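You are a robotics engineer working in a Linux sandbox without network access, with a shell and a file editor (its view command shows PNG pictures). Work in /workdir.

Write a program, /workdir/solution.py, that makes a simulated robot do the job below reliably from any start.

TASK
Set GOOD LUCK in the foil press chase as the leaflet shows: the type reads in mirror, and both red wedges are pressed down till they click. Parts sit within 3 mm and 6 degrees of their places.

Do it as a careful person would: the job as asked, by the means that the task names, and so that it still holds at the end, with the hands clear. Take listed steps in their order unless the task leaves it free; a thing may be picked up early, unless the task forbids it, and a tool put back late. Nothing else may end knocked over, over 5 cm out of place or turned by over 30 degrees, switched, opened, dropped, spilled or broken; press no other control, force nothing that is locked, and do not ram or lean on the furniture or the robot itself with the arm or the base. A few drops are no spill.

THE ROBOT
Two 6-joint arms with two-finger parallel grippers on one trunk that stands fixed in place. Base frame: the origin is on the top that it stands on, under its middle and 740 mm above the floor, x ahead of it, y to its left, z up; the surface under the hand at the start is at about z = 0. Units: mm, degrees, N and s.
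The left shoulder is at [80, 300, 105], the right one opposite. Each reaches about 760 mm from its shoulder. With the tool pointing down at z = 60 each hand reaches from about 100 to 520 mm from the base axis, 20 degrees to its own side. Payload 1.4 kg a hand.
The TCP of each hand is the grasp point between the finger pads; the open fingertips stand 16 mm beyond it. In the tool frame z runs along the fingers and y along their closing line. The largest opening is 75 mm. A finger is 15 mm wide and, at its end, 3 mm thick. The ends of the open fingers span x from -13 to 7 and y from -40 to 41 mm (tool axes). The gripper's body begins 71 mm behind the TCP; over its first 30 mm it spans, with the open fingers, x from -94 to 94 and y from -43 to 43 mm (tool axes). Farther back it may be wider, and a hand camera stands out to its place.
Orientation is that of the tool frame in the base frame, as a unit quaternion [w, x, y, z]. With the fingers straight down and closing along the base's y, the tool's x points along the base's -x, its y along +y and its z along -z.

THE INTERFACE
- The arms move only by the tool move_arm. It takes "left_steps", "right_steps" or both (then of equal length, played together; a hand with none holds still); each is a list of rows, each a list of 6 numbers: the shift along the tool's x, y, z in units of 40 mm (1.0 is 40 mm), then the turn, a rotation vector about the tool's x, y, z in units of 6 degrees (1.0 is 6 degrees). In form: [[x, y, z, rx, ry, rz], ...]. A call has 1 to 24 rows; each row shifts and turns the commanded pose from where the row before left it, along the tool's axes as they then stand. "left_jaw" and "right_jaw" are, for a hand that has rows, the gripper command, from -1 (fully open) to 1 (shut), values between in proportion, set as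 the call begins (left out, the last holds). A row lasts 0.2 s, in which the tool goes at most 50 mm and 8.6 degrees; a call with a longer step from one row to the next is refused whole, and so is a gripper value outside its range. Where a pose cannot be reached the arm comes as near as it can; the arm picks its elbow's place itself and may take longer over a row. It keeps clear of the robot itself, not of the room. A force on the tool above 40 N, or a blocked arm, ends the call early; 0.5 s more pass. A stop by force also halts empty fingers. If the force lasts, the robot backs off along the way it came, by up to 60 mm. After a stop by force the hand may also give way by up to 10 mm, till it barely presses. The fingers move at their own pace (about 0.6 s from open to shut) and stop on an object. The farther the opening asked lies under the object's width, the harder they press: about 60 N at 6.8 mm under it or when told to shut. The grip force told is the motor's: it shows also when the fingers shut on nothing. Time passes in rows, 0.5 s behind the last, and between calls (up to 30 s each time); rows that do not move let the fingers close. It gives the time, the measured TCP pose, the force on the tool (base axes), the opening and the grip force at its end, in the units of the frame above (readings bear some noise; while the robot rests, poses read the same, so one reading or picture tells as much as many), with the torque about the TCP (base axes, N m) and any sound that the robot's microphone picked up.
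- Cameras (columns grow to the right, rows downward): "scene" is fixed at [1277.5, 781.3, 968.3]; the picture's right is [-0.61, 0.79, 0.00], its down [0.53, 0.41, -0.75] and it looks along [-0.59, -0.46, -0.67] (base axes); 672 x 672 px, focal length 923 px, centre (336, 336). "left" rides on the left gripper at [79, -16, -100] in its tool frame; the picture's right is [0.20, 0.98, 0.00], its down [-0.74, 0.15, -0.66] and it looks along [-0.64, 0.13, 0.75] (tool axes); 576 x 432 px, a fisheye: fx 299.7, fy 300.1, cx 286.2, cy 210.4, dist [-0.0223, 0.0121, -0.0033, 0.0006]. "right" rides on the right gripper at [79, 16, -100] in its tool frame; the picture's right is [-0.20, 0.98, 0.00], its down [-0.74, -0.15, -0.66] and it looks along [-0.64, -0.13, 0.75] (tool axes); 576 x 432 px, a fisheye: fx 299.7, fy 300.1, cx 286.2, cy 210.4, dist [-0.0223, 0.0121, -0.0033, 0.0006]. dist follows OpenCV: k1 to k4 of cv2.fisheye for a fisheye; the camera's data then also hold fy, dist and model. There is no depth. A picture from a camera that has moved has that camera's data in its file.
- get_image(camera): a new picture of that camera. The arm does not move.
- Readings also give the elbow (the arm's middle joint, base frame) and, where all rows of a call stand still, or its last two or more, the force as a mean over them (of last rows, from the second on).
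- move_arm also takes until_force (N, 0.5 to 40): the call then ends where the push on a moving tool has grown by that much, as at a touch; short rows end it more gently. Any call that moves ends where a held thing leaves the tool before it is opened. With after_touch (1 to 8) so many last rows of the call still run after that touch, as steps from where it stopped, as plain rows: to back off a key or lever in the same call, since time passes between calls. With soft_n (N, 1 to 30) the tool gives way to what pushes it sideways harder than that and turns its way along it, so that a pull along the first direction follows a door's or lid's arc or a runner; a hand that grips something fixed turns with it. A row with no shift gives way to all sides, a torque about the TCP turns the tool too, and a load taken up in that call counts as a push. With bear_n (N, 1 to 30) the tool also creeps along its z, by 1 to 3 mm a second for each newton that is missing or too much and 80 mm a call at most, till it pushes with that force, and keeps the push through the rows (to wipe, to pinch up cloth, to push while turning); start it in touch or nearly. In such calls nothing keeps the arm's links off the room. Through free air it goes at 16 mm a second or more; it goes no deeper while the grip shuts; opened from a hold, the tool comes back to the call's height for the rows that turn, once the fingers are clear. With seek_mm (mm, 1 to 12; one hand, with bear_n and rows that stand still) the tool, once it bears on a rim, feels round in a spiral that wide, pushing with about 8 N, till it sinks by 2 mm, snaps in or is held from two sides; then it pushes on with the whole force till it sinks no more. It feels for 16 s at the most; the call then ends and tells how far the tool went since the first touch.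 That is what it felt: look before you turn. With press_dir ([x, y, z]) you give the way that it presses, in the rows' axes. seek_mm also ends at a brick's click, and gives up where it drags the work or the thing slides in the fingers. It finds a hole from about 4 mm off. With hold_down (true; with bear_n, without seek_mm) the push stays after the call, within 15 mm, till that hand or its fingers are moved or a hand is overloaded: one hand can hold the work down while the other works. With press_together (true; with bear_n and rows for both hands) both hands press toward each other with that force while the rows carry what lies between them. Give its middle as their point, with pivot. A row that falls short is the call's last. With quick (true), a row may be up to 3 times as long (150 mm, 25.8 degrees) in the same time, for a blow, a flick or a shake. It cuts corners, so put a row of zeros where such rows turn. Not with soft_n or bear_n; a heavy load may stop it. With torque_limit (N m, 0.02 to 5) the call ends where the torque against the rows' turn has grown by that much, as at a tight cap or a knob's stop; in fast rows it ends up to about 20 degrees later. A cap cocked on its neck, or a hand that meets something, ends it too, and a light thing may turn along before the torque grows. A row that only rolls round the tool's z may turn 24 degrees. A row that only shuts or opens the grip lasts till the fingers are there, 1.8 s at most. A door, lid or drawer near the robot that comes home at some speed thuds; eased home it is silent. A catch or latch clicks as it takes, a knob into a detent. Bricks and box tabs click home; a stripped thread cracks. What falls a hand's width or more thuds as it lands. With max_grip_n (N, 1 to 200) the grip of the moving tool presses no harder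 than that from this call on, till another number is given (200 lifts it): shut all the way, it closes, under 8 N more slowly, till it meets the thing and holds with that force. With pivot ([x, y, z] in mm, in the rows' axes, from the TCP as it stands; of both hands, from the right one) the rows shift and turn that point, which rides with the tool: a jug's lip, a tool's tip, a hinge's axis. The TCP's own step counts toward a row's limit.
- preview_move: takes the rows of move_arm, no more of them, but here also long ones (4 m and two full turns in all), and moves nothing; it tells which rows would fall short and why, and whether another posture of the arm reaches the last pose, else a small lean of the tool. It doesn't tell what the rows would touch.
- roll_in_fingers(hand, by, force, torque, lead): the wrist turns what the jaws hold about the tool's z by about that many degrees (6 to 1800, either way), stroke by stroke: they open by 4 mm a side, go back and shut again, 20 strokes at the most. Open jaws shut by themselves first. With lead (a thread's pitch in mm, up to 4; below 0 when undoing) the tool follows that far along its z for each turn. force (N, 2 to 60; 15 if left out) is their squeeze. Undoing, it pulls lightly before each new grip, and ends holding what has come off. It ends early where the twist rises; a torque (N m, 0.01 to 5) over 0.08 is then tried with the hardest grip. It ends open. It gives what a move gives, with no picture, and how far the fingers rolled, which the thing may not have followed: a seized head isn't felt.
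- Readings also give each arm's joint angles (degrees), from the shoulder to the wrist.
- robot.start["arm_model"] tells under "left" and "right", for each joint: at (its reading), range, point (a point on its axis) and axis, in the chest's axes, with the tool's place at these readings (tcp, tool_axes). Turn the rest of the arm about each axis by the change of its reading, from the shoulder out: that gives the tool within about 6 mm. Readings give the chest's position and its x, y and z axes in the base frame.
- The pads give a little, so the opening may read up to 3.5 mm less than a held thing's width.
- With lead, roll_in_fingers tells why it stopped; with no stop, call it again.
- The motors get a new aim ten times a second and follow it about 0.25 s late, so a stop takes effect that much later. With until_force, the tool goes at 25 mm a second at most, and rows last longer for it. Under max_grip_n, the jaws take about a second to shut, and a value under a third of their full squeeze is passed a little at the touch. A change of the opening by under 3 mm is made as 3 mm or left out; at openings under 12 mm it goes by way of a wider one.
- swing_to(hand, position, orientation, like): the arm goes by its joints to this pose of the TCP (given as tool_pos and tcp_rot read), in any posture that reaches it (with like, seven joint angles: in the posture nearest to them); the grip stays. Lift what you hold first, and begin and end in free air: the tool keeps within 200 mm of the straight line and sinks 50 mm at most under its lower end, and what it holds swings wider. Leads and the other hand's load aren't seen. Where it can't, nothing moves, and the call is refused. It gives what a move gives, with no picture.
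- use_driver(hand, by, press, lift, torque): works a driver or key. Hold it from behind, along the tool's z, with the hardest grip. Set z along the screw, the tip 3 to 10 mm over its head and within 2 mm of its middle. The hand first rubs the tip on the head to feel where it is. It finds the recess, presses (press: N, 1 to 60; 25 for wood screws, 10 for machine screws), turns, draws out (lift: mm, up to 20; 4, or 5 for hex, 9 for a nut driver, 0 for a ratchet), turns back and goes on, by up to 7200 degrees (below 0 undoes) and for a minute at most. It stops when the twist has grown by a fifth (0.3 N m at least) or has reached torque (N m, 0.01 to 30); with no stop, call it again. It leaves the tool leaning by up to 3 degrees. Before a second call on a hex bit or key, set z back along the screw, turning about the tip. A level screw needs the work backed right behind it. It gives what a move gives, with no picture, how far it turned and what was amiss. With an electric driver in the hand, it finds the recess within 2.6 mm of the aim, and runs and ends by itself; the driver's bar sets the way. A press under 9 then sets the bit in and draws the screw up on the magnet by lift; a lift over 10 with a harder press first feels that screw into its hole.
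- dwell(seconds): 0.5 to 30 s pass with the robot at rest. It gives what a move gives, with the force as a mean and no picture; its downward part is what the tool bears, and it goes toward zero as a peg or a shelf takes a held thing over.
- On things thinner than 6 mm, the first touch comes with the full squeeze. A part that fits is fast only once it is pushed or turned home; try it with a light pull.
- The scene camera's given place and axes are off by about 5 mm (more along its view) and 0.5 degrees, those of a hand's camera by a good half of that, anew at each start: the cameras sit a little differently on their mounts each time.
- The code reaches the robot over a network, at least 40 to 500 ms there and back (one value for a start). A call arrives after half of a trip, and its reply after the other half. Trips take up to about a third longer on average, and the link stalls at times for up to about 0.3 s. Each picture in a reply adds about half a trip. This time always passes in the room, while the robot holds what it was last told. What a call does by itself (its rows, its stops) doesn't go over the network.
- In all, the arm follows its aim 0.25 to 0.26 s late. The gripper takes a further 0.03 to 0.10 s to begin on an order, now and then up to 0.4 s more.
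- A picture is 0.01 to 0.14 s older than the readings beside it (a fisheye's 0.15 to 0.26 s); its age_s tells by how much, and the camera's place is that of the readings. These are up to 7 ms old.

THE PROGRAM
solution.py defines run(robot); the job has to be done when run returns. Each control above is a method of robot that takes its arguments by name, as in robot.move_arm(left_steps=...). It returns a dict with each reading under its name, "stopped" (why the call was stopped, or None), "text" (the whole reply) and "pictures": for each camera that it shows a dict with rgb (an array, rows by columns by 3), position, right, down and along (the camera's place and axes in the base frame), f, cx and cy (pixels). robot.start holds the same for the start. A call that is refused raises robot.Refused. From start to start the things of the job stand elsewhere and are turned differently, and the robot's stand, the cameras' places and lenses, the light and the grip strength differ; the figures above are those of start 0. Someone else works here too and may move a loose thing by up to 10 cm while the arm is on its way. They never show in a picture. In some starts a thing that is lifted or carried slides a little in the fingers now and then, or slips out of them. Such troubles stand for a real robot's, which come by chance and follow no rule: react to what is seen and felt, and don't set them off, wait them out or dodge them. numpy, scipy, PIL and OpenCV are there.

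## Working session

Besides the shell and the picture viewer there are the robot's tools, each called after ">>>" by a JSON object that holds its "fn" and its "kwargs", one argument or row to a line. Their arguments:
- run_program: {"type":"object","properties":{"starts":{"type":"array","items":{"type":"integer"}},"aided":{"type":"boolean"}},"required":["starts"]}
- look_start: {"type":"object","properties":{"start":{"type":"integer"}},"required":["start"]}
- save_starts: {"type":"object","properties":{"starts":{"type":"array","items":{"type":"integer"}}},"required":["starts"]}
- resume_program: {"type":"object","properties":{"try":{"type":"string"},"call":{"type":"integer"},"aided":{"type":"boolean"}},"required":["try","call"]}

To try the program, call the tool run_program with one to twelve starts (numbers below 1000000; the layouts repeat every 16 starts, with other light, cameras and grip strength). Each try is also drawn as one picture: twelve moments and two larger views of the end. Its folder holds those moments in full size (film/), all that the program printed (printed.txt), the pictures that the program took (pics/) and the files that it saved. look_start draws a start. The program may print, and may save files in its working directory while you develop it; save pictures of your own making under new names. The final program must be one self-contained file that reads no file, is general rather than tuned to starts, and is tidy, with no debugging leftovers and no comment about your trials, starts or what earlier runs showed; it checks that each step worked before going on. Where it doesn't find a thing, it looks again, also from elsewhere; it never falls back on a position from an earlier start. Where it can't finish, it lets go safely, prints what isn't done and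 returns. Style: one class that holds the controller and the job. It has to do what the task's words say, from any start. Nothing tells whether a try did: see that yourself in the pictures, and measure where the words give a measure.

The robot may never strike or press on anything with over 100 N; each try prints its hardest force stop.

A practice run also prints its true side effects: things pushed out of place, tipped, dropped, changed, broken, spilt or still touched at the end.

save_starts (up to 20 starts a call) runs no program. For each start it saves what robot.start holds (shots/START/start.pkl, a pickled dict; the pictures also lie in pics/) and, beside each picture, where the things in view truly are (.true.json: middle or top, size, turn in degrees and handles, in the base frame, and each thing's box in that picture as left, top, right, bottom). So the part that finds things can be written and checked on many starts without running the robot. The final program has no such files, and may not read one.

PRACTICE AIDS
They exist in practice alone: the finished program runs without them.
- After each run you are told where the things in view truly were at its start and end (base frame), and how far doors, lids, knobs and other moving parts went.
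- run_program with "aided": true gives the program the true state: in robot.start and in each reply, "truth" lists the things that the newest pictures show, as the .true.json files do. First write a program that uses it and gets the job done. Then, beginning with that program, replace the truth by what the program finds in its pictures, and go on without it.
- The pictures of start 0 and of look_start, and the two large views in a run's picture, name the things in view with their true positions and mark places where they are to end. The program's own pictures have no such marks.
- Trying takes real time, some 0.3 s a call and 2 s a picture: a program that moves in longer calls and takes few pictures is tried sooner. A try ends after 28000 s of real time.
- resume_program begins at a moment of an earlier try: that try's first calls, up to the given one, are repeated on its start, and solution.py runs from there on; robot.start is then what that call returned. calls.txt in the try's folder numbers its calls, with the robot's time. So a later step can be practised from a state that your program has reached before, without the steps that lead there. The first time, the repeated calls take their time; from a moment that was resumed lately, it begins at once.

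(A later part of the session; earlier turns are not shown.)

```bash
cd /workdir && cat src/d_vision.py src/d_vision2.py
```

```text
# ---------------------------------------------------------------- pictures


def make_view(picture):
    """A picture with its lens, and the camera's pose as it was read."""
    pose = shift(*picture["position"])
    pose[:3, :3] = Rotation.from_matrix(np.c_[picture["right"], picture["down"], picture["along"]]).as_matrix()
    view = Record(image=picture["rgb"].astype(np.float32), pose=pose, bend=picture.get("dist"), blockers=[],
                  focal=np.array([picture["f"], picture.get("fy", picture["f"])]),
                  centre=np.array([picture["cx"], picture["cy"]]) - 0.5)
    view.clear = np.zeros(view.image.shape[:2], np.uint8)
    view.clear[2:-2, 2:-2] = 1
    if view.bend is not None:
        rows, columns = np.indices(view.clear.shape)
        view.clear[np.hypot(columns - view.centre[0], rows - view.centre[1]) > 1.02 * view.focal[0]] = 0
    return view


def project(view, points):
    """The pixels of points that are given in the camera's frame."""
    if view.bend is None:
        return points[..., :2] / np.maximum(points[..., 2:], 1) * view.focal + view.centre
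    radius = np.hypot(points[..., 0], points[..., 1]) + 1e-9
    angle = np.arctan2(radius, points[..., 2])
    bent = angle * np.polyval(np.r_[view.bend[::-1], 1], np.minimum(angle, 1.5) ** 2)
    return points[..., :2] * (bent / radius)[..., None] * view.focal + view.centre


def sight_lines(view, pixels):
    """The directions, in the camera's frame, in which pixels look."""
    flat = (np.asarray(pixels, float) - view.centre) / view.focal
    if view.bend is None:
        return unit(np.concatenate([flat, np.ones_like(flat[..., :1])], -1))
    bent = angle = np.linalg.norm(flat, axis=-1, keepdims=True)
    for _ in range(4):
        angle = bent / np.polyval(np.r_[view.bend[::-1], 1], angle ** 2)
    return np.concatenate([unit(flat) * np.sin(angle), np.cos(angle)], -1)


def pixels_of(view, pose, points):
    return project(view, carry(invert(view.pose) @ pose, points))


def ground_point(view, pixel, height):
    way = view.pose[:3, :3] @ sight_lines(view, pixel)
    return view.pose[:3, 3] + way * (height - view.pose[2, 3]) / min(way[2], -1e-3)


def sample(image, pixels, mode=cv2.INTER_CUBIC):
    grid = pixels.reshape(len(pixels), -1, 2).astype(np.float32)
    return cv2.remap(image, grid, None, mode).reshape(pixels.shape[:-1] + image.shape[2:])


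def silhouette(view, pose, solids, grow=0):
    """The mask of the pixels that solids cover."""
    mask = np.zeros(view.clear.shape, np.uint8)
    shares = np.linspace(0, 1, 7)[:, None, None, None]
    for body in solids:
        points = (shares * body.corners[:, None] + (1 - shares) * body.corners).reshape(-1, 3)
        points = carry(invert(view.pose) @ pose, points)
        pixels = project(view, points[points[:, 2] > 1]).clip(-3000, 3000)
        if len(pixels) > 2:
            cv2.fillConvexPoly(mask, cv2.convexHull(pixels.round().astype(np.int32)), 1)
    return cv2.dilate(mask, np.ones((2 * grow + 1,) * 2, np.uint8))


def is_hidden(eye, points, solids, margin):
    """Whether the lines from the eye to the points pass through solids grown by the margin."""
    hidden = np.zeros(len(points), bool)
    for body in solids:
        room = margin - body.planes[:, 3] - body.planes[:, :3] @ eye
        rate = (points - eye) @ body.planes[:, :3].T + 1e-9
        enter = np.where(rate < 0, room / rate, 0).max(1)
        hidden |= np.maximum(enter, 0) < np.minimum(np.where(rate > 0, room / rate, 1).min(1), 1)
    return hidden


def is_shaded(view, pose, shape):
    """Whether a part is close under the camera's own gripper."""
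    x, y, z = carry(invert(view.blockers[-1][0]) @ pose, shape.middle)
    return np.bool(view.bend is not None and -90 < x < 25 and abs(y) < 45 and z < 90)


def visible_edges(view, shape, pose, others=()):
    """The edge samples that the view shows: points, pixels, normals in the picture, channels."""
    points, ways, left, right, outline, crease = shape.edges.transpose(1, 0, 2)
    eye = carry(invert(pose), view.pose[:3, 3])
    sight = unit(eye - points)
    on_left, on_right = (left * sight).sum(1), (right * sight).sum(1)
    both = np.minimum(on_left, on_right) > 0.1
    single = on_left * on_right < 0
    channels = crease * both[:, None] + outline * (single * np.sign(on_left))[:, None]
    if shape.kind == "spacer":           # its top is bright unless it mirrors the gripper; its sides barely show
        top = 1.0 * (left @ pose[2, :3] > 0.7) - (right @ pose[2, :3] > 0.7)
        channels = np.where(((top != 0) & (both | ~is_shaded(view, pose, shape)))[:, None], top[:, None] * LIGHT,
                            channels * is_shaded(view, pose, shape))
    if shape.kind == "type":             # upright, it shows its letter; toppled, the creases round its bright top
        channels[both & ((crease[:, 0] == ANY[0]) == is_upright(pose))] = 0
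    shown = channels.any(1)
    if shape.kind == "chase":
        shown &= ~is_hidden(eye, points, shape.solids, -0.05)
    for other_pose, solids in list(others) + ([] if shape.kind == "fingers" else view.blockers):
        back = invert(other_pose)
        shown &= ~is_hidden(carry(back, view.pose[:3, 3]), carry(back @ pose, points), solids, 0.7)
    pixels = pixels_of(view, pose, points)
    shown &= sample(view.clear, pixels[None], cv2.INTER_NEAREST)[0] > 0
    along = unit(pixels_of(view, pose, points + 0.3 * ways) - pixels)[shown]
    return Record(points=points[shown], pixels=pixels[shown], normals=along[:, ::-1] * [1, -1],
                  channels=channels[shown], either=np.abs(channels[shown, 0]) == ANY[0],
                  share=shown.sum() / max(1, channels.any(1).sum()))


def contrast(edges, across):
    """How well colour steps (edge, ..., colour) across the edges agree with their channels."""
    step = np.einsum("e...c,ec->e...", across, edges.channels.astype(np.float32))
    step[edges.either] = np.sqrt(np.square(across[edges.either]).mean(-1))
    return step


def search(view, shape, poses, radius, others=(), stride=1):
    """Slides each pose's edges over the picture. Returns (score, pose) pairs, the best first."""
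    if not hasattr(view, "slope"):
        smooth = cv2.GaussianBlur(view.image, (0, 0), 1.0)
        view.slope = [cv2.Sobel(smooth, -1, *order) / 4 * view.clear[..., None] for order in ((1, 0), (0, 1))]
    steps = np.arange(-(radius // stride), radius // stride + 1) * stride
    offsets = np.stack(np.meshgrid(steps, steps), -1).reshape(-1, 2)
    found = []
    for pose in poses:
        edges = visible_edges(view, shape, pose, others)
        if len(edges.points) < 8:
            continue
        spots = edges.pixels[:, None] + offsets
        by_x, by_y = (sample(slope, spots, cv2.INTER_LINEAR) for slope in view.slope)
        x, y = edges.normals.T[..., None, None].astype(np.float32)
        step, skew = contrast(edges, by_x * x + by_y * y), contrast(edges, by_x * y - by_y * x) ** 2
        scores = ((step * np.abs(step) - skew * edges.either[:, None]) / (step ** 2 + skew + 25)).sum(0) / (len(step) + 10)
        middle = carry(pose, shape.middle)
        pixel = pixels_of(view, pose, shape.middle) + offsets[scores.argmax()]
        if shape.kind == "fingers" or middle[2] > 14 and shape.kind != "chase" or view.pose[2, 3] < 80:
            eye = view.pose[:3, 3]
            moved = eye + view.pose[:3, :3] @ sight_lines(view, pixel) * np.linalg.norm(middle - eye)
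        else:
            moved = ground_point(view, pixel, middle[2])
        found.append((scores.max(), shift(*moved - middle) @ pose))
    return sorted(found, key=lambda hit: -hit[0])


def find_edges(view, edges, reach):
    """Looks across each edge sample for its step. Returns the offsets and whether there is one."""
    steps = np.arange(-reach - 1, reach + 1.01, 0.5)
    along = edges.normals[:, ::-1] * [-1, 1]
    spots = (edges.pixels[:, None, None] + edges.normals[:, None, None] * steps[:, None, None]
             + along[:, None, None] * np.array([-1.5, -0.5, 0.5, 1.5])[:, None])
    profile = sample(view.image, spots).mean(2)
    rise = contrast(edges, profile[:, 2:] - profile[:, :-2])
    before, here, after = rise[:, :-2], rise[:, 1:-1], rise[:, 2:]
    worth = here * np.exp(-(steps[2:-2] / reach) ** 2) * (here >= np.maximum(before, after))
    best = np.arange(len(rise)), worth.argmax(1)
    fine = (before - after)[best] / (2 * (before - 2 * here + after)[best] - 1e-9)
    offsets = steps[2:-2][best[1]] + 0.5 * fine.clip(-1, 1)
    inside = sample(view.clear, (edges.pixels + edges.normals * offsets[:, None])[None], cv2.INTER_NEAREST)[0] > 0
    return offsets, (worth.max(1) > 3) & inside


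def refine(view, shape, pose, spread, prior=None, axes=np.eye(4), others=(), reaches=(4, 3, 2, 2)):
    """Fits a pose to the picture's edges. It may leave the prior by about `spread`: three shifts
    along the given axes and three turns round them, through the shape's middle."""
    prior = pose if prior is None else prior
    pivot = shift(*carry(prior, shape.middle) - axes[:3, 3]) @ axes
    back = invert(pivot) @ prior
    state = untwist(invert(pivot) @ pose @ invert(back))
    firmness = np.diag(1 / np.square(spread))
    for reach in reaches:
        edges = visible_edges(view, shape, pose, others)
        if len(edges.points) < 8:
            return None
        offsets, seen = find_edges(view, edges, reach)

        def misses(at):
            return ((pixels_of(view, pivot @ twist(at) @ back, edges.points) - edges.pixels)
                    * edges.normals).sum(1) - offsets

        for _ in range(3):
            miss, jacobian = slopes(misses, state)
            weights = seen / (1 + (miss / (reach / 5)) ** 2) / 0.7 ** 2
            normal = jacobian.T @ (jacobian * weights[:, None]) + firmness
            state = state - np.linalg.solve(normal, jacobian.T @ (weights * miss) + firmness @ state)
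        pose = pivot @ twist(state) @ back
    agree = seen & (np.abs(misses(state)) < 0.7)
    return Record(pose=pose, change=state, covariance=np.linalg.inv(normal), quality=agree.mean(),
                  count=agree.sum(), share=edges.share)

def cover_balls(view, balls):
    """Takes what the balls hide out of the view."""
    points = carry(invert(view.pose), balls[:, :3])
    for point, radius in zip(points, balls[:, 3]):
        if point[2] > 0 and np.linalg.norm(point) > radius:
            size = np.linalg.norm(project(view, point + radius * unit(np.cross(point, X))) - project(view, point))
            cv2.circle(view.clear, project(view, point).clip(-3000, 3000).astype(int), int(1.1 * size) + 2, 0, -1)


def tints(view):
    return np.log(cv2.GaussianBlur(view.image, (0, 0), 0.8) + 12)


def find_fixture(view, shape):
    """Looks all over the bench for the chase or the leaflet. Returns the best fit, if it is good."""
    step, yaw_step = shape.grain
    places = np.stack(np.meshgrid(np.arange(120, 760, step), np.arange(-480, 480, step), 0), -1).reshape(-1, 3)
    image, guesses = np.dstack([tints(view), view.clear]).astype(np.float32), []
    for yaw in range(0, 360, yaw_step):
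        points = places[:, None] + carry(turn(Z, yaw), shape.pairs[:, :2].reshape(-1, 3))
        colours = sample(image, pixels_of(view, np.eye(4), points), cv2.INTER_NEAREST)
        first, second = colours[:, ::2], colours[:, 1::2]
        agree = ((first - second)[..., :3] * shape.pairs[:, 2]).sum(-1).clip(-1, 1)
        shown = first[..., 3] * second[..., 3]
        scores = (agree * shown).mean(1) / np.sqrt(shown.mean(1) + 0.05)
        guesses.append((scores.max(), shift(*places[scores.argmax()]) @ turn(Z, yaw)))
    poses = [pose @ turn(Z, share * yaw_step) for _, pose in sorted(guesses, key=lambda guess: -guess[0])[:8]
             for share in (-0.6, -0.4, -0.2, 0, 0.2, 0.4, 0.6)]
    fits = [refine(view, shape, pose, (20, 20, 12, 1, 1, 5), reaches=(6, 4, 3, 2))
            for _, pose in search(view, shape, poses, 20, stride=2)[:4]]
    best = max(filter(None, fits), key=lambda fit: fit.count, default=None)
    return best if best and best.quality > 0.62 and best.count > 45 else None


def in_range(view, points):
    """Whether parts at these points would be near enough, and seen steeply enough, to be told."""
    return np.linalg.norm(points - view.pose[:3, 3], axis=-1) < min(380, 2.3 * (view.pose[2, 3] - 12))


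def find_spots(view, covers, chase=None):
    """Patches on the bench, or else on the chase, with the colour of a part, as (kind, point) pairs."""
    step = 2.5
    ground = np.stack(np.meshgrid(*(view.pose[:2, 3:] + np.arange(-380, 380, step)), 12), -1)[:, :, 0]
    pixels = pixels_of(view, np.eye(4), ground)
    clear = view.clear & (silhouette(view, *chase) if chase else 1)
    for pose, solids in view.blockers + covers:
        clear &= 1 - silhouette(view, pose, solids, 3)
    shown = (sample(clear, pixels, cv2.INTER_NEAREST) > 0) & (np.linalg.norm(ground - view.pose[:3, 3], axis=-1) < 460)
    if shown.sum() < 500:
        return []
    tint = sample(tints(view), pixels, cv2.INTER_LINEAR) @ np.c_[RED / 0.7, WARM / 0.7, LIGHT]
    bench = np.median(tint[shown & (tint[..., 0] <= np.percentile(tint[shown, 0], 60))], axis=0)
    tint = np.where(shown[..., None], tint - bench, 0)
    around = (cv2.medianBlur((128 + 100 * tint).clip(0, 255).astype(np.uint8), 35) - 128.0) / 100
    red, warm, light = np.moveaxis(tint - around, -1, 0)
    wedge = red > 0.65
    brass = (warm > 0.5) & (cv2.dilate(wedge.astype(np.uint8), np.ones((5, 5))) == 0)
    grey = (red > (-0.2 if chase else 0.06)) & (cv2.dilate((wedge | brass).astype(np.uint8), np.ones((7, 7))) == 0)
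    spots = []
    for kind, mask, size, fill in (("wedge", wedge, 9, 0.3), ("type", brass, 11, 0.4),
                                   ("spacer", grey & (light > 0.2), 9, 0.2), ("bar", grey & (light < -0.3), 41, 0.09)):
        share = cv2.GaussianBlur(cv2.blur(np.float32(mask & shown), (size, size)), (0, 0), size / 6)
        peaks = (share == cv2.dilate(share, np.ones((size + 2, size + 2)))) & (share > fill)
        for point in ground[peaks & (around[..., 0] < 0.12) & in_range(view, ground)]:
            if all(np.linalg.norm(point - other) > step * size for name, other in spots if name == kind):
                spots.append((kind, point))
    return spots


def match_letters(view, pose, slack):
    """Compares the face of a block at about this pose with every letter: (score, name, pose), the best first."""
    half = np.array(PATTERNS["O"].shape[::-1]) // 2 + round(slack / GRAIN)
    points = np.stack(np.meshgrid(*[np.arange(-n, n + 1) * GRAIN for n in half], FACE), -1)[:, :, 0]
    patch = sample(view.image, pixels_of(view, pose, points), cv2.INTER_LINEAR) @ np.float32(GOLD)
    found = []
    for name, pattern in PATTERNS.items():
        _, score, _, spot = cv2.minMaxLoc(cv2.matchTemplate(patch, pattern, cv2.TM_CCOEFF_NORMED))
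        found.append((score, name, pose @ shift(*(np.array(spot) - round(slack / GRAIN)) * GRAIN)))
    return sorted(found, key=lambda hit: -hit[0])


def pixel_size(view, point):
    return np.linalg.norm(point - view.pose[:3, 3]) / view.focal[0]


def best_fit(view, shape, poses, slack, spread, others, prior=None, tries=3, axes=np.eye(4), least=0.45):
    """Searches within `slack` mm of the poses, and fits the most promising ones. None if none fits."""
    radius = int(np.clip(slack / pixel_size(view, carry(poses[0], shape.middle)), 2, 70))
    fits = []
    for _, pose in search(view, shape, poses, radius, others, stride=1 + (radius > 14))[:tries]:
        fit = refine(view, shape, pose, spread, prior, axes, others,
                     reaches=(7, 5, 3, 2, 2) if radius > 30 else (3, 2, 2))
        if fit:
            fit.score = max([score for score, _ in search(view, shape, [fit.pose], 0, others)], default=0)
            fits.append(fit)
    fit = max(fits, key=lambda fit: fit.score + fit.quality, default=None)
    least *= 0.7 if shape.kind == "spacer" and is_shaded(view, poses[0], shape) else 1
    return fit if fit and fit.quality > 0.5 and fit.score > least else None


def reads_as(view, name, pose):
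    """Whether the block at this pose bears this letter, this way up."""
    turned = [match_letters(view, pose @ turn(Z, angle), 1.6) for angle in ((0,) if name == "O" else (0, 90, 180, 270))]
    score, best, _ = turned[0][0]
    return best == name and score > 0.6 and score >= max(hits[0][0] for hits in turned)


def read_side(view, name, pose, others):
    """Looks for its letter on each side of a block that the view shows. Returns the fit that has it there, or None."""
    shape = SHAPES[name]
    poses = [pose @ about(shape.middle, face @ turn(Z, yaw)) for face in FACES for yaw in (0, 90, 180, 270)]
    hits = [match_letters(view, turned, 3)[0] for turned in poses
            if turned[:3, 2] @ unit(view.pose[:3, 3] - turned[:3, 3]) > 0.3]
    least = max([0.6] + [score - 0.08 for score, _, _ in hits])
    poses = [turned for score, letter, turned in hits if letter == name and score > least]
    return best_fit(view, shape, poses, 2.5, (3, 3, 3, 3, 3, 3), others, tries=4, least=0.35) if poses else None


def resting_poses(shape, point):
    """The poses in which a part can lie on the bench at a point, but for those that look alike."""
    ways = {"bar": [(0, 180, 3)], "spacer": [(0, 180, 12), (1, 180, 12), (3, 180, 12)],
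            "wedge": [(0, 180, 12), (1, 360, 12), (3, 360, 12), (5, 180, 12)],
            "type": [(0, 360, 9), (1, 180, 12), (3, 180, 12), (5, 180, 12)]}[shape.kind]
    return [lying(shape, face, np.r_[point[:2], yaw]) for face, span, step in ways for yaw in range(0, span, step)]


def fit_fallen(view, shape, point, others):
    """Fits a part that has fallen at a spot: any way up and, near other things, also on them or tipped against them."""
    poses, spread = resting_poses(shape, point), (10, 10, 5, 1, 1, 10)
    if distance(point[None], others) < shape.size.max() / 2 + 15:
        angles = ((-8, -4, 0, 4, 8), (-25, 25)) if shape.kind == "bar" else ((-30, -15, 0, 15, 30, 45), (-30, -15, 15, 30, 45))
        middles = [ground_point(view, pixels_of(view, np.eye(4), point), height) for height in (13, 28)]
        poses = [shift(*middle) @ turn(Z, place[2]) @ turn(axis, angle) @ FACES[face] @ shift(*-shape.middle)
                 for face, place in (place_of(shape, pose) for pose in poses)
                 for axis, some in zip((Y, X), angles) for angle in some for middle in middles]
        spread = (10, 10, 10, 8, 8, 8)
    fit = best_fit(view, shape, poses, 28 if shape.kind == "bar" else 12, spread, others, tries=12)
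    points = fit and carry(fit.pose, shape.edges[:, 0])
    return fit if fit and abs(min(distance(points, others), points[:, 2].min())) < 5 else None


def recognise(view, kind, point, spread, others):
    """Finds out what lies at a spot on the bench. Returns its name and its fit, or None."""
    if kind != "type":
        fit = best_fit(view, SHAPES[kind], resting_poses(SHAPES[kind], point), 28 if kind == "bar" else 12, spread,
                       others, tries=6)
        return fit and (kind, fit)
    hits = sorted((match_letters(view, shift(*point[:2]) @ turn(Z, yaw), 9)[0] for yaw in range(0, 360, 10)),
                  key=lambda hit: -hit[0])
    for name in dict.fromkeys(name for score, name, _ in hits[:6] if score > 0.5):
        pose = next(pose for _, other, pose in hits if other == name)
        poses = [pose @ turn(Z, yaw) for yaw in (range(0, 180, 6) if name == "O" else range(-12, 13, 6))]
        fit = best_fit(view, SHAPES[name], poses, 2.5, spread, others, tries=6 if name == "O" else 2)
        if fit and reads_as(view, name, fit.pose):
            return name, fit
    return None
```

```bash
cd /workdir && cat src/e_state.py src/f_motion.py
```

```text
class TypeSetter:
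    """Keeps a map of the bench, works the arms and sets the type."""

    def __init__(self, robot):
        self.robot, self.reply = robot, robot.start
        self.command = {hand: self.reading(hand) for hand in SIDE}
        self.joints = {hand: solve(hand, self.command[hand]) for hand in SIDE}
        self.pictured = dict(self.joints)
        self.mount = dict(MOUNT)
        self.jaw = {hand: self.reply[hand + "_opening"] for hand in SIDE}
        self.held = {hand: None for hand in SIDE}
        self.barred = {hand: [] for hand in SIDE}
        self.chase = self.leaflet = None
        self.parts, self.views, self.last_seen, self.clicks = [], {}, {}, 0
        self.outlook, self.stands, self.scanned, self.working = {}, [], np.zeros(len(BENCH), bool), None
        self.random = np.random.default_rng(0)
        # One Kalman filter holds the errors of the arms and of the scene camera, and the things' places.
        self.state, self.covariance = np.zeros(0), np.zeros((0, 0))
        self.slots = {hand: self.add_states(ERROR_MEANS, ERROR_SIZES) for hand in SIDE}
        self.slots["scene"] = self.add_states(np.zeros(6), [5, 5, 12, 0.5, 0.5, 0.5])
        for hand in SIDE:
            self.learn(lambda errors: true_frames(hand, self.joints[hand], errors)[3, :3, 3], self.slots[hand],
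                       self.command[hand][:3, 3], 5 ** 2 * np.eye(3))

    # ------------------------------------------------------------ the map

    def add_states(self, values, sizes):
        slots = len(self.state) + np.arange(len(values))
        self.state = np.r_[self.state, values]
        self.covariance = np.pad(self.covariance, (0, len(values)))
        self.covariance[slots, slots] = np.square(sizes)
        return slots

    def learn(self, predict, slots, measured, noise, limit=np.inf):
        """Takes in a measurement, unless it surprises by more than the limit."""
        state, across = self.state, self.covariance[:, slots]
        for _ in range(3):
            value, jacobian = slopes(predict, state[slots])
            news = measured - value + jacobian @ (state - self.state)[slots]
            weight = np.linalg.inv(jacobian @ across[slots] @ jacobian.T + noise)
            state = self.state + across @ jacobian.T @ weight @ news
        if news @ weight @ news > limit:
            return False
        self.state = state
        self.covariance = self.covariance - across @ jacobian.T @ weight @ jacobian @ across.T
        return True

    def loosen(self, hand):
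        """The joints' play is known the less, the farther they have turned since the last picture."""
        slots = self.slots[hand][PLAY]
        kept = np.exp(-np.abs(self.joints[hand] - self.pictured[hand]) / 6 - 0.03)
        self.state[slots] *= kept
        self.covariance[slots] *= kept[:, None]
        self.covariance[:, slots] *= kept
        self.covariance[slots, slots] += (1 - kept ** 2) * ERROR_SIZES[PLAY] ** 2
        self.pictured[hand] = self.joints[hand]

    def errors(self, hand):
        return self.state[self.slots[hand]]

    def reading(self, hand):
        w, x, y, z = self.reply[hand + "_tcp_rot"]
        pose = shift(*self.reply[hand + "_tool_pos"])
        pose[:3, :3] = Rotation.from_quat([x, y, z, w]).as_matrix()
        return pose

    def tool(self, hand):
        """Where the tool truly is."""
        return true_frames(hand, self.joints[hand], self.errors(hand))[3]

    def new_thing(self, name, shape, pose):
        thing = Record(name=name, shape=shape, slots=self.add_states(np.zeros(3), np.zeros(3)), seen=None, seat=None,
                       clicked=False)
        self.lay(thing, pose)
        return thing

    def lay(self, thing, pose, doubt=100.0):
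        """Notes that a thing lies on the bench at about this pose."""
        thing.where = "bench"
        thing.face, self.state[thing.slots] = place_of(thing.shape, pose)
        self.covariance[thing.slots] = self.covariance[:, thing.slots] = 0
        self.covariance[thing.slots, thing.slots] = doubt ** 2

    def knows(self, part):
        return any(part is other for other in self.parts)

    def forget(self, part):
        self.last_seen[part.name] = self.middle_of(part)
        self.parts = [other for other in self.parts if other is not part]
        self.held = {hand: None if held is part else held for hand, held in self.held.items()}

    def pose_of(self, thing):
        if thing.where == "bench":
            return lying(thing.shape, thing.face, self.state[thing.slots])
        return (self.pose_of(self.chase) if thing.where == "chase" else self.tool(thing.where)) @ thing.local

    def middle_of(self, thing):
        return carry(self.pose_of(thing), thing.shape.middle)

    # ------------------------------------------------------------ looking

    def camera_pose(self, view, errors):
        if view.camera == "scene":
            return view.read @ twist(errors)
        return true_frames(view.camera, view.joints, errors)[3] @ self.mount[view.camera]

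    def take_view(self, camera, picture=None):
        view = self.views[camera] = make_view(picture or self.robot.get_image(camera=camera)["pictures"][camera])
        view.camera, view.read = camera, view.pose
        if camera in SIDE:
            view.joints = self.joints[camera] = solve(camera, view.read @ invert(MOUNT[camera]))
            view.fingers = fingers_shape(self.reply[camera + "_opening"])
            self.loosen(camera)
        self.aim(view)
        for hand in SIDE:
            if hand != camera:
                frames = true_frames(hand, self.joints[hand], self.errors(hand))
                cover_balls(view, arm_balls(frames, hand_balls(hand, self.jaw[hand])))
        return view

    def aim(self, view):
        """Gives a view the camera's pose as it is now known, and what stands in its way."""
        view.pose = self.camera_pose(view, self.state[self.slots[view.camera]])
        view.blockers = [(np.eye(4), POLE[:1] + TURRETS)]
        if view.camera in SIDE:
            view.blockers.append((view.pose @ invert(self.mount[view.camera]), view.fingers.solids))

    def neighbours(self, thing, point):
        things = [part for part in self.parts if part.name != "block"] + [self.chase, self.leaflet]
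        return [(self.pose_of(other), other.shape.solids) for other in things if other and other is not thing
                and (other.shape.kind == "leaflet" or np.linalg.norm((self.middle_of(other) - point)[:2]) < 200)]

    def hidden_by_leaflet(self, camera, points, margin):
        if not self.leaflet:
            return np.zeros(len(points), bool)
        back = invert(self.pose_of(self.leaflet))
        return is_hidden(carry(back, camera[:3, 3]), carry(back, points), LEAFLET.solids, margin)

    def find_fingers(self, view):
        """Finds how the camera sits on the gripper, from the outline of the fingers."""
        hand = view.camera
        tool = view.pose @ invert(MOUNT[hand])
        poses = [shift(*depth * view.pose[:3, 2]) @ tool for depth in range(-9, 10, 3)]
        fit = best_fit(view, view.fingers, poses, 9, (3, 3, 4, 0.25, 0.25, 0.25), (), tool)
        if fit and fit.quality > 0.7:
            self.mount[hand] = invert(fit.pose) @ view.pose
            self.aim(view)
            self.outlook[hand] = cv2.erode(view.clear & 1 - silhouette(view, fit.pose, view.fingers.solids),
                                           np.ones((31, 31)), borderValue=0)

    def note(self, view, thing, fit, limit=np.inf):
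        """Learns from where a view shows a thing on the bench."""
        seen_from, middle = view.pose, carry(fit.pose, thing.shape.middle)
        sight = np.r_[middle - view.pose[:3, 3], 0, 0, 0]
        range_error, sizes = {"chase": (0.001, [0.1] * 3 + [0.08] * 3), "leaflet": (0.01, [2] * 3 + [0.7] * 3),
                              "bar": (0.03, [0.7] * 3 + [3, 3, 0.5])}.get(thing.shape.kind, (0.015, [0.4] * 3 + [3, 3, 1]))
        noise = fit.covariance + np.diag(np.square(sizes)) + range_error ** 2 * np.outer(sight, sight)

        def miss(values):
            pose = seen_from @ invert(self.camera_pose(view, values[:-3])) @ lying(thing.shape, thing.face, values[-3:])
            return untwist(about(-middle, pose @ invert(fit.pose)))

        taken = self.learn(miss, np.r_[self.slots[view.camera], thing.slots], np.zeros(6), noise, limit)
        self.aim(view)
        return taken

    def doubt(self, view, thing):
        """How far a thing may show from where it is expected: three shifts and three turns."""
        slots = np.r_[self.slots[view.camera], thing.slots]
        middle, back = self.middle_of(thing), invert(self.pose_of(thing))

        def miss(values):
            pose = view.pose @ invert(self.camera_pose(view, values[:-3])) @ lying(thing.shape, thing.face, values[-3:])
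            return untwist(about(-middle, pose @ back))

        jacobian = slopes(miss, self.state[slots])[1]
        return np.sqrt(np.diag(jacobian @ self.covariance[np.ix_(slots, slots)] @ jacobian.T))

    def track(self, view, thing, sought=False):
        """Looks for a thing where it was. A part that is plainly gone is struck off the map."""
        pose, shape, middle = self.pose_of(thing), thing.shape, self.middle_of(thing)
        others = self.neighbours(thing, middle)
        edges = visible_edges(view, shape, pose, others)
        is_part = shape.kind not in ("chase", "leaflet")
        if edges.share < (0.6 if is_part and not sought else 0.25) or (is_part and not sought and not in_range(view, middle)):
            return
        doubt = self.doubt(view, thing)
        turns = np.arange(-1, 1.01, 0.25) * 2.5 * doubt[5] if doubt[5] > 1 else [0]
        poses = [about(middle, turn(Z, angle)) @ pose for angle in turns]
        fit = thing.name != "block" and best_fit(view, shape, poses, 3 * doubt[:3].max() + 3,
                                                 2 * doubt + [2, 2, 2, 0.5, 0.5, 3], others, pose)
        plain = edges.share > 0.9 and in_range(view, middle) and not (shape.kind == "spacer" and is_shaded(view, pose, shape))
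        if fit and (shape.kind != "type" or thing.face or not plain or reads_as(view, thing.name, fit.pose)):
            thing.seen = view
            if not self.note(view, thing, fit, 30 if is_part else 80) and is_part:
                self.lay(thing, fit.pose)
                self.note(view, thing, fit)
        elif is_part and plain:
            self.forget(thing)

    def covers(self, view):
        """What a view is known to show, but for the chase."""
        return [(np.eye(4), PLATES)] + [(self.pose_of(thing), thing.shape.solids) for thing in self.parts + [self.leaflet]
                                        if thing and (thing.where != "bench" or thing.seen is view or thing is self.leaflet)]

    def add_part(self, view, name, fit, instead=()):
        """Puts a part on the map, in the stead of others and of the unknown blocks at its place."""
        part, chase = self.new_thing(name, SHAPES[name], fit.pose), self.pose_of(self.chase)
        self.parts = [old for old in self.parts if all(old is not other for other in instead) and not (
            old.name == "block" and np.linalg.norm(self.middle_of(old) - self.middle_of(part)) < 25)] + [part]
        part.seen, (length, angle) = view, gap(self.pose_of(part), fit.pose)
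        if length < 7 and angle < 8 and distance(self.middle_of(part)[None], [(chase, CHASE.solids)]) > 3:
            self.note(view, part, fit)
        else:
            part.where, part.local = "chase", invert(chase) @ fit.pose
        return part

    def discover(self, view):
        """Adds the parts on the bench that a view shows and the map lacks; what it can't tell is an unknown block."""
        for kind, point in find_spots(view, self.covers(view) + [(self.pose_of(self.chase), CHASE.solids)]):
            around = [part for part in self.parts if part.where not in SIDE
                      and np.linalg.norm(self.middle_of(part) - point) < (75 if kind == "bar" else 20)]
            near = [part for part in around if part.where == "bench" and part.shape.kind == kind and part.name != "block"]
            if any(part.seen is view for part in near) or kind in ("spacer", "bar") and self.hidden_by_leaflet(view.pose, point[None], 10):
                continue
            others = self.neighbours(near[0] if near else None, point)
            found = recognise(view, kind, point, (10, 10, 5, 1, 1, 10), others)
            if found and found[1].share > 0.8:
                self.add_part(view, *found, near)
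            elif kind in ("type", "wedge") and not around:
                self.parts.append(self.new_thing("block", SHAPES["block"], shift(*point[:2])))
                self.lay(self.parts[-1], shift(*point[:2]), 5)

    def find_fallen(self, view, name):
        """Adds a missing part that a view shows toppled, or on the chase."""
        shape, chase, covers = SHAPES[name], (self.pose_of(self.chase), CHASE.solids), self.covers(view)
        spots = find_spots(view, covers + [chase]) + find_spots(view, covers + [(chase[0], LABEL)] * (name == "spacer"), chase)
        fits = [fit_fallen(view, shape, point, self.neighbours(None, point)) for kind, point in spots if kind == shape.kind]
        fits = [fit for fit in fits if fit and (name not in TYPE or not is_upright(fit.pose) or reads_as(view, name, fit.pose))]
        if fits:
            self.add_part(view, name, max(fits, key=lambda fit: fit.score + fit.quality))

    def find_held(self, view, thorough):
        """Measures how a held part sits between the fingers."""
        part, tool = self.held[view.camera], view.pose @ invert(self.mount[view.camera])
        others, last = self.neighbours(part, tool[:3, 3]), tool @ part.local
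        poses = [tool @ about(PAD * Z, turn(Y, angle)) @ part.local for angle in range(-12, 13, 4)]
        fit = not thorough and best_fit(view, part.shape, [last], 3, (1.5, 0.5, 1, 0.5, 1, 0.5), others, last, axes=tool)
        fit = fit or best_fit(view, part.shape, poses, 4, (3, 0.5, 1.5, 0.5, 4, 0.5), others, tool @ part.grip,
                              axes=tool, least=0.4)
        if thorough and not fit and part.name != "spacer":
            poses = [tool @ shift(z=slide) @ about(PAD * Z, turn(Y, angle)) @ part.local
                     for angle in range(-42, 43, 6) for slide in (0, 6)]
            fit = best_fit(view, part.shape, poses, 10, (6, 0.5, 6, 0.5, 12, 0.5), (), tries=6, axes=tool)
            part.grip = invert(tool) @ fit.pose if fit else part.grip
        if fit:
            part.local, part.seen = invert(tool) @ fit.pose, view

    def find_seated(self, view, part, sought):
        """Measures how a part lies in the chase. One that was seen in its seat can only have slid along the row."""
        chase, pose = self.pose_of(self.chase), self.pose_of(part)
        others = self.neighbours(part, pose[:3, 3])
        rest = pose if part.seat is None else chase @ shift(self.offset(part, part.seat)[0]) @ part.seat @ self.facing(part, pose)
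        if visible_edges(view, part.shape, rest, others).share < 0.25 or not in_range(view, pose[:3, 3]):
            return
        poses = [pose] + [shift(*along * chase[:3, 0]) @ rest for along in (0, -3, 3, -6, 6, -9) if part.seat is not None]
        spread = (3, 3, 3, 4, 4, 4) if part.seat is None else (6, 2, 2.5, 5, 5, 5) if sought else (6, 1, 0.5, 1, 1, 2)
        fit = best_fit(view, part.shape, poses, 6 if part.seat is None else 3, spread, others, rest, axes=chase,
                       least=0.3 if part.name == "bar" else 0.45)
        if fit:
            part.local, part.seen = invert(chase) @ fit.pose, view

    def look(self, hand, thorough=True, sought=None):
        """Takes a picture with a hand's camera and brings the map up to date."""
        view = self.take_view(hand)
        if self.held[hand]:
            self.find_held(view, thorough)
        self.track(view, self.chase)
        if sought:
            (self.track if sought.where == "bench" else self.find_seated)(view, sought, True)
        if thorough:
            if self.leaflet:
                self.track(view, self.leaflet)
            for part in sorted(self.parts, key=lambda part: np.linalg.norm(self.middle_of(part) - view.pose[:3, 3])):
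                if part.where == "bench" and part is not sought:
                    self.track(view, part)
                elif part.where == "chase" and part is not sought and self.chase.seen is view:
                    self.find_seated(view, part, part.seen is None)
            self.discover(view)
            self.scanned |= self.shown(hand, self.tool(hand)) > 0.3
        return view

    # ------------------------------------------------------------ moving

    def take_reply(self, reply):
        self.reply = reply
        self.joints = {hand: solve(hand, self.reading(hand)) for hand in SIDE}
        self.clicks += "snap" in reply.get("heard", "")

    def send(self, hand, poses, step=40.0, rest=1, **options):
        """Leads the commanded pose through these poses, given as they read. Tells why it stopped, if it did."""
        path = [self.command[hand]]
        for pose in poses:
            start, whole = path[-1], untwist(invert(path[-1]) @ pose)
            count = int(max(np.linalg.norm(whole[:3]) / step, np.linalg.norm(whole[3:]) / min(8, step / 2))) + 1
            path += [start @ twist(whole * (i + 1) / count) for i in range(count)]
        path += [path[-1]] * rest
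        for first in range(0, len(path) - 1, 24):
            piece = path[first:first + 25]
            self.take_reply(self.robot.move_arm(**{hand + "_steps": rows_between(piece)}, **options))
            self.command[hand] = self.reading(hand) if self.reply["stopped"] else piece[-1]
            part = self.held[hand]
            if part and not self.grips(hand, part.width):
                self.forget(part)
                raise RuntimeError(f"the {part.name} slipped out of the fingers")
            if self.reply["stopped"]:
                break
        return self.reply["stopped"]

    def grips(self, hand, width):
        return -4.5 < self.reply[hand + "_opening"] - width < 3

    def arrived(self, hand):
        """Whether a hand in free air has followed its command. The command is known only as a sum of
        rows, so it is drawn towards the reading each time."""
        length, angle = gap(self.command[hand], self.reading(hand))
        followed = length < 10 and angle < 3
        lag = untwist(invert(self.command[hand]) @ self.reading(hand))
        self.command[hand] = self.command[hand] @ twist(lag * (0.5 if followed else 1))
        return followed and not self.reply["stopped"]

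    def set_jaw(self, hand, opening):
        self.send(hand, [], rest=1, **{hand + "_jaw": float(1 - 2 * opening / WIDEST)})
        self.jaw[hand] = self.reply[hand + "_opening"]

    def read_as(self, hand, pose, force):
        """The command that brings the tool truly to this pose, and has it push there with this force."""
        joints = joints_to_read(hand, pose, self.errors(hand))
        if leeway(joints) < -1:
            raise RuntimeError("out of reach")
        return arm_frames(hand, pushing(hand, joints, force))[3]

    def room(self, hand, without=None, parked=False):
        """What an arm has to keep clear of, each with its margin."""
        other = OTHER[hand]
        joints = joints_to_read(other, aimed(other, *PARKED), self.errors(other)) if parked else self.joints[other]
        balls = arm_balls(true_frames(other, joints, self.errors(other)), hand_balls(other, WIDEST)[:25])
        sideways = [self.middle_of(part)[1] for part in self.parts if part.name != "block"] + [0]
        walls = [(0, 0, 1, -1.5), (1, 0, 0, 110), (0, -1, 0, max(480, max(sideways) + 170)),
                 (0, 1, 0, max(480, 170 - min(sideways)))]
        planes = [np.tile(wall, (10, 1)) for wall in walls]
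        groups = [(np.eye(4), POLE + TURRETS, 12), (np.eye(4), PLATES, 0)]
        for thing in self.parts + [self.chase, self.leaflet]:
            if thing and thing is not without and thing.where not in SIDE:
                margin = {"chase": 0.8, "leaflet": 12}.get(thing.shape.kind, 2.5 if thing.where == "bench" else 0.6)
                groups.append((self.pose_of(thing), thing.shape.solids, margin))
        for pose, solids, margin in groups:
            planes += [np.resize(body.planes, (10, 4)) @ invert(pose) - [0, 0, 0, margin] for body in solids]
        return Record(planes=np.array(planes), balls=balls + [0, 0, 0, 24 if parked else 14])

    def clearance_at(self, hand, joints, tool_balls, room):
        """How far an arm keeps from the room, from its own upper arm and from the postures that are barred."""
        frames = true_frames(hand, joints, self.errors(hand))
        x, y, z, radius = carry_balls(invert(frames[0]) @ frames[3], tool_balls).T
        own = np.linalg.norm([x, y, z - z.clip(0, UPPER_ARM)], axis=0) - 0.5 * radius - 45
        barred = [4 * (np.linalg.norm((joints - posture) * [1, 1, 1, 0.7, 0.5, 0.3]) - 4) for posture in self.barred[hand]]
        return min(clearance(arm_balls(frames, tool_balls)[1:], room), own.min(), *barred)

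    def bar(self, hand, pose):
        self.barred[hand].append(joints_to_read(hand, pose, self.errors(hand)))

    def allows(self, hand, path):
        """Asks the robot whether it would follow these joint angles near its own body; bars what it would not."""
        poses = [self.command[hand]] + [arm_frames(hand, joints)[3] for joints in path]
        if not any(is_cramped(hand, joints) for joints in path):
            return True
        kept = np.unique(np.linspace(0, len(path), 25).round().astype(int))
        text = self.robot.preview_move(**{hand + "_steps": rows_between([poses[i] for i in kept])})["text"]
        short = re.search(r"fall short: row (\d+)", text)
        if short:
            self.barred[hand].append(path[kept[int(short[1])] - 1])
        return not short

    def sweep(self, hand, start, goal):
        """Joint angles from start to goal, a row apart, along which the tool's height changes evenly."""
        ends = [arm_frames(hand, joints)[3] for joints in (start, goal)]
        length, angle = gap(*ends)
        count = int(max(length / 30, angle / 7, np.abs(goal - start).max() / 7)) + 1
        path = []
        for share in np.linspace(0, 1, count + 1)[1:]:
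            joints = start + share * (goal - start)
            pose = arm_frames(hand, joints)[3]
            pose[2, 3] = (1 - share) * ends[0][2, 3] + share * ends[1][2, 3]
            path.append(solve(hand, pose) if leeway(solve(hand, pose)) > 2 else joints)
        return path

    def find_path(self, hand, goal):
        """A free way from here to a pose, as joint angles."""
        balls, room, errors = hand_balls(hand, max(self.jaw[hand], 25)), self.room(hand), self.errors(hand)
        if self.held[hand]:
            corners = self.held[hand].shape.solids[0].corners
            points = np.unique([a + share * (b - a) for a in corners for b in corners[:2] for share in (0, 0.3, 0.7)], axis=0)
            balls = np.r_[balls, carry_balls(self.held[hand].local, np.c_[points, np.zeros(len(points))])]
        here = self.tool(hand)
        stops = [here, goal] + [above(pose, height) for pose in (here, goal) for height in (20, 50)]
        swings = [self.joints[hand][0], solve(hand, goal)[0]]
        stops += [aimed(hand, self.random.uniform(min(swings) - 20, max(swings) + 20), *self.random.uniform(
            (170, 80, -110, -20), (400, 170, 110, 20))) for _ in range(70)]
        nodes = joints_to_read(hand, np.array(stops), errors)
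        nodes[0] = self.joints[hand]
        if leeway(nodes[1]) < 0:
            raise RuntimeError("out of reach")
        if any(np.abs(nodes[1] - posture).max() < 2 for posture in self.barred[hand]):
            raise RuntimeError("the robot's body is in the way")
        spare = [self.clearance_at(hand, joints, balls, room) if i < 2 or leeway(joints) > 3 else -1
                 for i, joints in enumerate(nodes)]
        kept = [i for i in range(len(nodes)) if i < 2 or spare[i] > 8]
        lengths = np.linalg.norm((nodes[kept, None] - nodes[kept]) * [1.5, 1.5, 1.2, 1, 1, 0.6], axis=-1) + 3
        legs = {}
        for _ in range(400):
            total, before = dijkstra(lengths, indices=1, return_predecessors=True)
            if not np.isfinite(total[0]):
                break
            chain = [0]
            while chain[-1] != 1:
                chain.append(before[chain[-1]])
            for a, b in zip(chain, chain[1:]):
                if (a, b) not in legs:
                    legs[a, b] = self.sweep(hand, nodes[kept[a]], nodes[kept[b]])
                    wanted = [min(7, spare[kept[a]] - 1)] + [7] * len(legs[a, b])
                    if any(self.clearance_at(hand, joints, balls, room) < least
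                           for joints, least in zip(legs[a, b][:-1], wanted)):
                        lengths[a, b] = lengths[b, a] = 0
                        break
            else:
                return [joints for leg in zip(chain, chain[1:]) for joints in legs[leg]]
        if spare[1] < 15:
            self.bar(hand, goal)
        raise RuntimeError("no free way")

    def travel(self, hand, goal, opening=None):
        """Takes a hand through free air to a pose; the other one is parked first."""
        self.park(OTHER[hand])
        self.working = hand
        self.drive(hand, goal, opening)

    def park(self, hand):
        if gap(self.tool(hand), aimed(hand, *PARKED))[0] > 40:
            self.drive(hand, aimed(hand, *PARKED))

    def drive(self, hand, goal, opening=None):
        paths = (self.find_path(hand, goal) for _ in range(6))
        poses = [arm_frames(hand, joints)[3] for joints in next((path for path in paths if self.allows(hand, path)), [])]
        if not poses:
            raise RuntimeError("the robot's body is in the way")
        stopped = self.send(hand, poses, 48, rest=2)
        if not self.arrived(hand):
            raise RuntimeError(stopped or "the arm fell short")
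        if opening is not None and abs(opening - self.jaw[hand]) > 2:
            self.set_jaw(hand, opening)
```

```bash
cd /workdir && cat src/g_plan.py src/h_job.py
```

```text
    # ------------------------------------------------------------ searching

    def shown(self, hand, tool):
        """How well the hand's camera would show each point of the bench from this pose, from 0 to 1."""
        view = Record(**{**vars(self.views[hand]), "pose": tool @ self.mount[hand]})
        eye = view.pose[:3, 3]
        clear = sample(self.outlook[hand], pixels_of(view, np.eye(4), BENCH)[None], cv2.INTER_NEAREST)[0] > 0
        clear &= in_range(view, BENCH) & ~is_hidden(eye, BENCH, POLE[:1] + TURRETS, 5)
        clear &= ~self.hidden_by_leaflet(view.pose, BENCH, 5)
        return clear * ((420 - np.linalg.norm(BENCH - eye, axis=1)) / 160).clip(0, 1)

    def survey(self, is_done, centre, spread=220.0, pictures=30, missing=None, side=NONE):
        """Looks over the bench, from the centre outwards and by choice from one side, until is_done() holds."""
        tools = ((hand, aimed(hand, *stand)) for hand in self.outlook for stand in STANDS)
        self.stands = self.stands or [(hand, tool, self.shown(hand, tool)) for hand, tool in tools
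                                      if leeway(solve(hand, tool)) > 9]
        stands, wanted = list(self.stands), np.exp(-np.linalg.norm(BENCH - centre, axis=1) / spread)
        while stands and pictures and not is_done():
            doubtful = sum(np.linalg.norm(BENCH - self.middle_of(part), axis=1) < 30
                           for part in self.parts if part.name == "block")
            worth = [shown @ (wanted * (1 + 10 * doubtful)) * np.exp(5 * unit((tool @ MOUNT[hand])[:3, 3] - centre) @ side)
                     / (1 + np.abs(solve(hand, tool) - self.joints[hand]).max() / 200 + 0.5 * (hand != self.working))
                     for hand, tool, shown in stands]
            for index in np.argsort(worth)[::-1]:
                (hand, tool, shown), stands[index] = stands[index], None
                if self.is_free(hand, tool, WIDEST, self.room(hand, parked=True), 15, (0,)):
                    break
            else:
                break
            stands, pictures = [stand for stand in stands if stand], pictures - 1
            try:
                self.travel(hand, tool, WIDEST)
            except RuntimeError:
                continue
            view = self.look(hand)
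            if missing and not is_done():
                self.find_fallen(view, missing)
            wanted *= 1 - 0.9 * shown
        return is_done()

    # ------------------------------------------------------------ planning

    def free_spots(self, part):
        """Places on the bench where a part may be put down to be taken afresh."""
        known = np.array([self.middle_of(thing) for thing in self.parts + [self.chase] if thing.name != "block"])
        room = self.room("left", without=part, parked=True)
        room.planes = room.planes[1:]
        radius = np.linalg.norm(part.shape.size[:2]) / 2 + (10 if part.name == "bar" else 24)
        spots = [spot for spot in BENCH[self.scanned] if np.linalg.norm(known - spot, axis=1).min() < 160
                 and abs(spot[1]) < 390 and clearance(np.r_[spot[:2], 2, radius][None], room) > 0]
        chosen = [self.middle_of(part)] * (part.where == "bench")
        for spot in sorted(spots, key=lambda spot: np.linalg.norm(spot - known[-1])):
            if len(chosen) < 22 and all(np.linalg.norm(other - spot) > 55 for other in chosen):
                chosen.append(spot)
        return chosen

    def is_free(self, hand, tool, opening, room, spare=0.0, heights=(0, 12, LIFT)):
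        """Whether an arm keeps clear of everything at this pose and on the way down to it."""
        balls, errors = hand_balls(hand, opening), self.errors(hand)
        return all(self.clearance_at(hand, joints_to_read(hand, above(tool, height), errors), balls, room) > spare
                   for height in heights)

    def would_reach(self, hand, tool):
        """Whether the robot would let a hand come down to this pose."""
        hover, goal = joints_to_read(hand, np.array([above(tool, LIFT), above(tool, -2)]), self.errors(hand))
        if not is_cramped(hand, goal):
            return True
        self.park(OTHER[hand])
        wide = solve(hand, aimed(hand, min(goal[0], 45), 330, 120))
        if self.allows(hand, np.r_[np.linspace(self.joints[hand], wide, 4)[1:], np.linspace(wide, hover, 5)[1:], [goal]]):
            return True
        self.bar(hand, tool)
        return False

    def hold_costs(self, poses, grasps, usable, least, skew=0):
        """The cost of each hand and grasp at each of a part's poses; infinite where the joints can't."""
        tools = skewed(poses[:, None] @ grasps.poses[usable], skew)
        lean = np.degrees(np.arccos(-tools[..., 2, 2].clip(-1, 1)))
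        costs = np.full((len(poses), 2, len(usable)), np.inf)
        for side, hand in enumerate(SIDE):
            low, high = (joints_to_read(hand, at, self.errors(hand)) for at in (tools, above(tools, LIFT)))
            room = np.minimum(leeway(low), leeway(high))
            cost = 6 + grasps.costs[usable] + (lean / 25) ** 2 + (14 - room).clip(0) / 4 + (low[..., 2] - 130).clip(0) / 5
            costs[:, side, usable] = np.where((room >= least) & (hand in self.outlook), cost, np.inf)
        return costs.reshape(len(poses), -1)

    def plan(self, part, seat, skew=0):
        """The next move that brings a part towards its seat, by way of the bench if need be.

        The part's poses and the holds on it form a graph, in which the cheapest chain is sought."""
        grasps, hands = list_grasps(part.name), list(SIDE)
        rooms = {hand: self.room(hand, part, parked=True) for hand in hands}
        seats = [self.pose_of(self.chase) @ seat @ turn(Z, yaw) for yaw in ((0, 180) if part.name in TWO_WAY else (0,))]
        poses = np.array([self.pose_of(part)] + seats)
        ends = len(poses)

        def hold(column):
            return hands[column // len(grasps.poses)], column % len(grasps.poses)

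        @cache
        def fits(row, column, spare=0):
            hand, index = hold(column)
            tool = skewed(poses[row] @ grasps.poses[index], 0 if row else skew)
            opening = grasps.widths[index] + (RELEASE if 0 < row < ends else GAPE + abs(skew) / 2)
            return self.is_free(hand, tool, opening, rooms[hand], spare)

        costs = np.concatenate([self.hold_costs(poses[:1], grasps, grasps.on_face[part.face], 1.5, skew)]
                               + [self.hold_costs(pose[None], grasps, usable, 4) for pose, usable in zip(seats, grasps.seating)])
        for row, column in np.argwhere(np.isfinite(costs)):
            if not fits(row, column):
                costs[row, column] = np.inf
            elif row and not fits(row, column, 2):
                costs[row, column] += 1.2
        if not np.isfinite(costs[0]).any():
            return None
        if not np.isfinite(costs[0] + costs[1:].min(0)).any():
            faces = sorted({0, part.face} | ({1, 2} if part.face == 5 else set()))
            traits = np.c_[grasps.poses[:, :3, :3].reshape(-1, 9).round(3) + 0.0, grasps.on_face[faces].T,
                           np.isfinite(costs).reshape(2 * ends, -1).T]
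            distinct = np.isin(np.arange(len(traits)), np.unique(traits, axis=0, return_index=True)[1])
            for face, spot in product(faces, self.free_spots(part)):
                rests = np.array([lying(part.shape, face, np.r_[spot[:2], yaw]) for yaw in range(0, 360, 15)])
                detour = np.linalg.norm(spot - self.middle_of(self.chase)) / 400
                costs = np.r_[costs, self.hold_costs(rests, grasps, grasps.on_face[face] & distinct, 7) + detour]
                poses = np.r_[poses, rests]
        links = cheapest_chain(costs, range(1, ends), fits)
        if not links:
            return None
        hand, index = hold(links[0][1])
        return Record(hand=hand, grasp=grasps.poses[index], width=grasps.widths[index], skew=skew,
                      goal=poses[links[1][0]], seats=links[1][0] < ends, count=len(links) // 2)


    # ------------------------------------------------------------ the job

    def find_fixtures(self):
        """Finds the chase and the leaflet's stand; the arms draw back if they hide one of them."""
        for hand in SIDE:
            self.find_fingers(self.take_view(hand))
        for swing, roll in ((-12, 40), (-30, 75), (15, 0), (None, None)):
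            for camera in ["scene", *self.outlook]:
                missing = [shape for shape in (CHASE, LEAFLET) if not getattr(self, shape.kind)]
                view = missing and self.take_view(camera)
                for shape in missing:
                    fit = find_fixture(view, shape)
                    if fit:
                        setattr(self, shape.kind, self.new_thing(shape.kind, shape, fit.pose))
                        self.note(view, getattr(self, shape.kind), fit)
            if self.chase and self.leaflet and len(self.outlook) == 2 or swing is None:
                break
            for hand, side in SIDE.items():
                self.drive(hand, aimed(hand, swing, *PARKED[1:], roll=-side * roll))
                if hand not in self.outlook:
                    self.find_fingers(self.take_view(hand))
        if not (self.chase and self.outlook):
            raise RuntimeError("the chase was not found")

    def loose(self, name):
        return [part for part in self.parts if part.name == name and part.seat is None]

    def has_all(self, names=NAMES):
        return all(sum(part.name == name for part in self.parts) >= NAMES.count(name) for name in names)

    def find(self, name):
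        """Makes sure that a loose part of this name is on the map. One that was lost is first sought where it was."""
        if name in self.last_seen:
            self.survey(lambda: self.has_all([name]), self.last_seen.pop(name), 70, 8, name)
        if not self.survey(lambda: self.loose(name), self.middle_of(self.chase), 300, 30, name):
            raise RuntimeError("it was not found")
        for part in self.loose(name):
            if name in TYPE and part.face:
                self.inspect(part)

    def inspect(self, part):
        """Looks at a toppled block from all round to find its letter. If none shows, the block is turned over as it lies."""
        def is_read():
            fit = self.knows(part) and part.seen and read_side(
                part.seen, part.name, self.pose_of(part), self.neighbours(part, self.middle_of(part)))
            return fit and self.add_part(part.seen, part.name, fit, [part]) or not self.knows(part)

        facing = place_of(part.shape, self.pose_of(part))[1][2]
        for angle in (0, 180, 90, 270):
            self.survey(is_read, self.middle_of(part), 25, 1, side=turn(Z, facing + angle)[:3, 0])

    def recover(self):
        """Gets the working hand clear and empty."""
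        hand = self.working
        if hand and self.tool(hand)[2, 3] < 50:
            self.rise(hand)
        if hand and self.held[hand]:
            self.put_aside(self.held[hand])

    def advance(self, name, seat):
        """Makes one move that brings a part of this name towards its seat."""
        self.find(name)
        part, move = self.choose(name, seat)
        if not move:
            self.drag(part)
        elif self.grip(part, move):
            self.rise(move.hand)
            if move.seats:
                self.insert(part, seat, move.goal)
            else:
                self.set_down(part, move.goal)

    def set_part(self, name, seat):
        """Fills a seat, move by move, and starts afresh after a trouble. A wedge has to click, too."""
        clicks, presses, troubles = self.clicks, 0, []
        for _ in range(24):
            part = next((part for part in self.parts if np.array_equal(part.seat, seat)), None)
            if part and (name != "wedge" or self.clicks > clicks):
                return
            try:
                if troubles:
                    self.recover()
                if part:
                    presses += 1
                    self.lock(part, (presses - 1) % 3)
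                    if presses % 3 == 0 and self.clicks == clicks:
                        part.seat = None
                        raise RuntimeError("it did not click")
                else:
                    self.advance(name, seat)
            except RuntimeError as trouble:
                troubles.append(str(trouble))
                if troubles.count(troubles[-1]) > 3:
                    break
        raise RuntimeError(", ".join(dict.fromkeys(troubles)) or "it did not get into its seat")

    def let_go(self):
        """Leaves both hands empty and clear of the work."""
        for act in (self.recover, lambda: self.park("left"), lambda: self.park("right")):
            try:
                act()
            except RuntimeError as trouble:
                print("While drawing back:", trouble)

    def do_job(self):
        steps = seats()
        try:
            self.find_fixtures()
            self.survey(self.has_all, self.middle_of(self.chase))
            while steps:
                self.set_part(*steps[0])
                steps.pop(0)
            print("GOOD LUCK is set, and both wedges have clicked.")
        except (RuntimeError, self.robot.Refused) as trouble:
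            print(f"Stopped at the {steps[0][0]}: {trouble}. Not done:", ", ".join(name for name, _ in steps))
        finally:
            self.let_go()


def run(robot):
    TypeSetter(robot).do_job()
```

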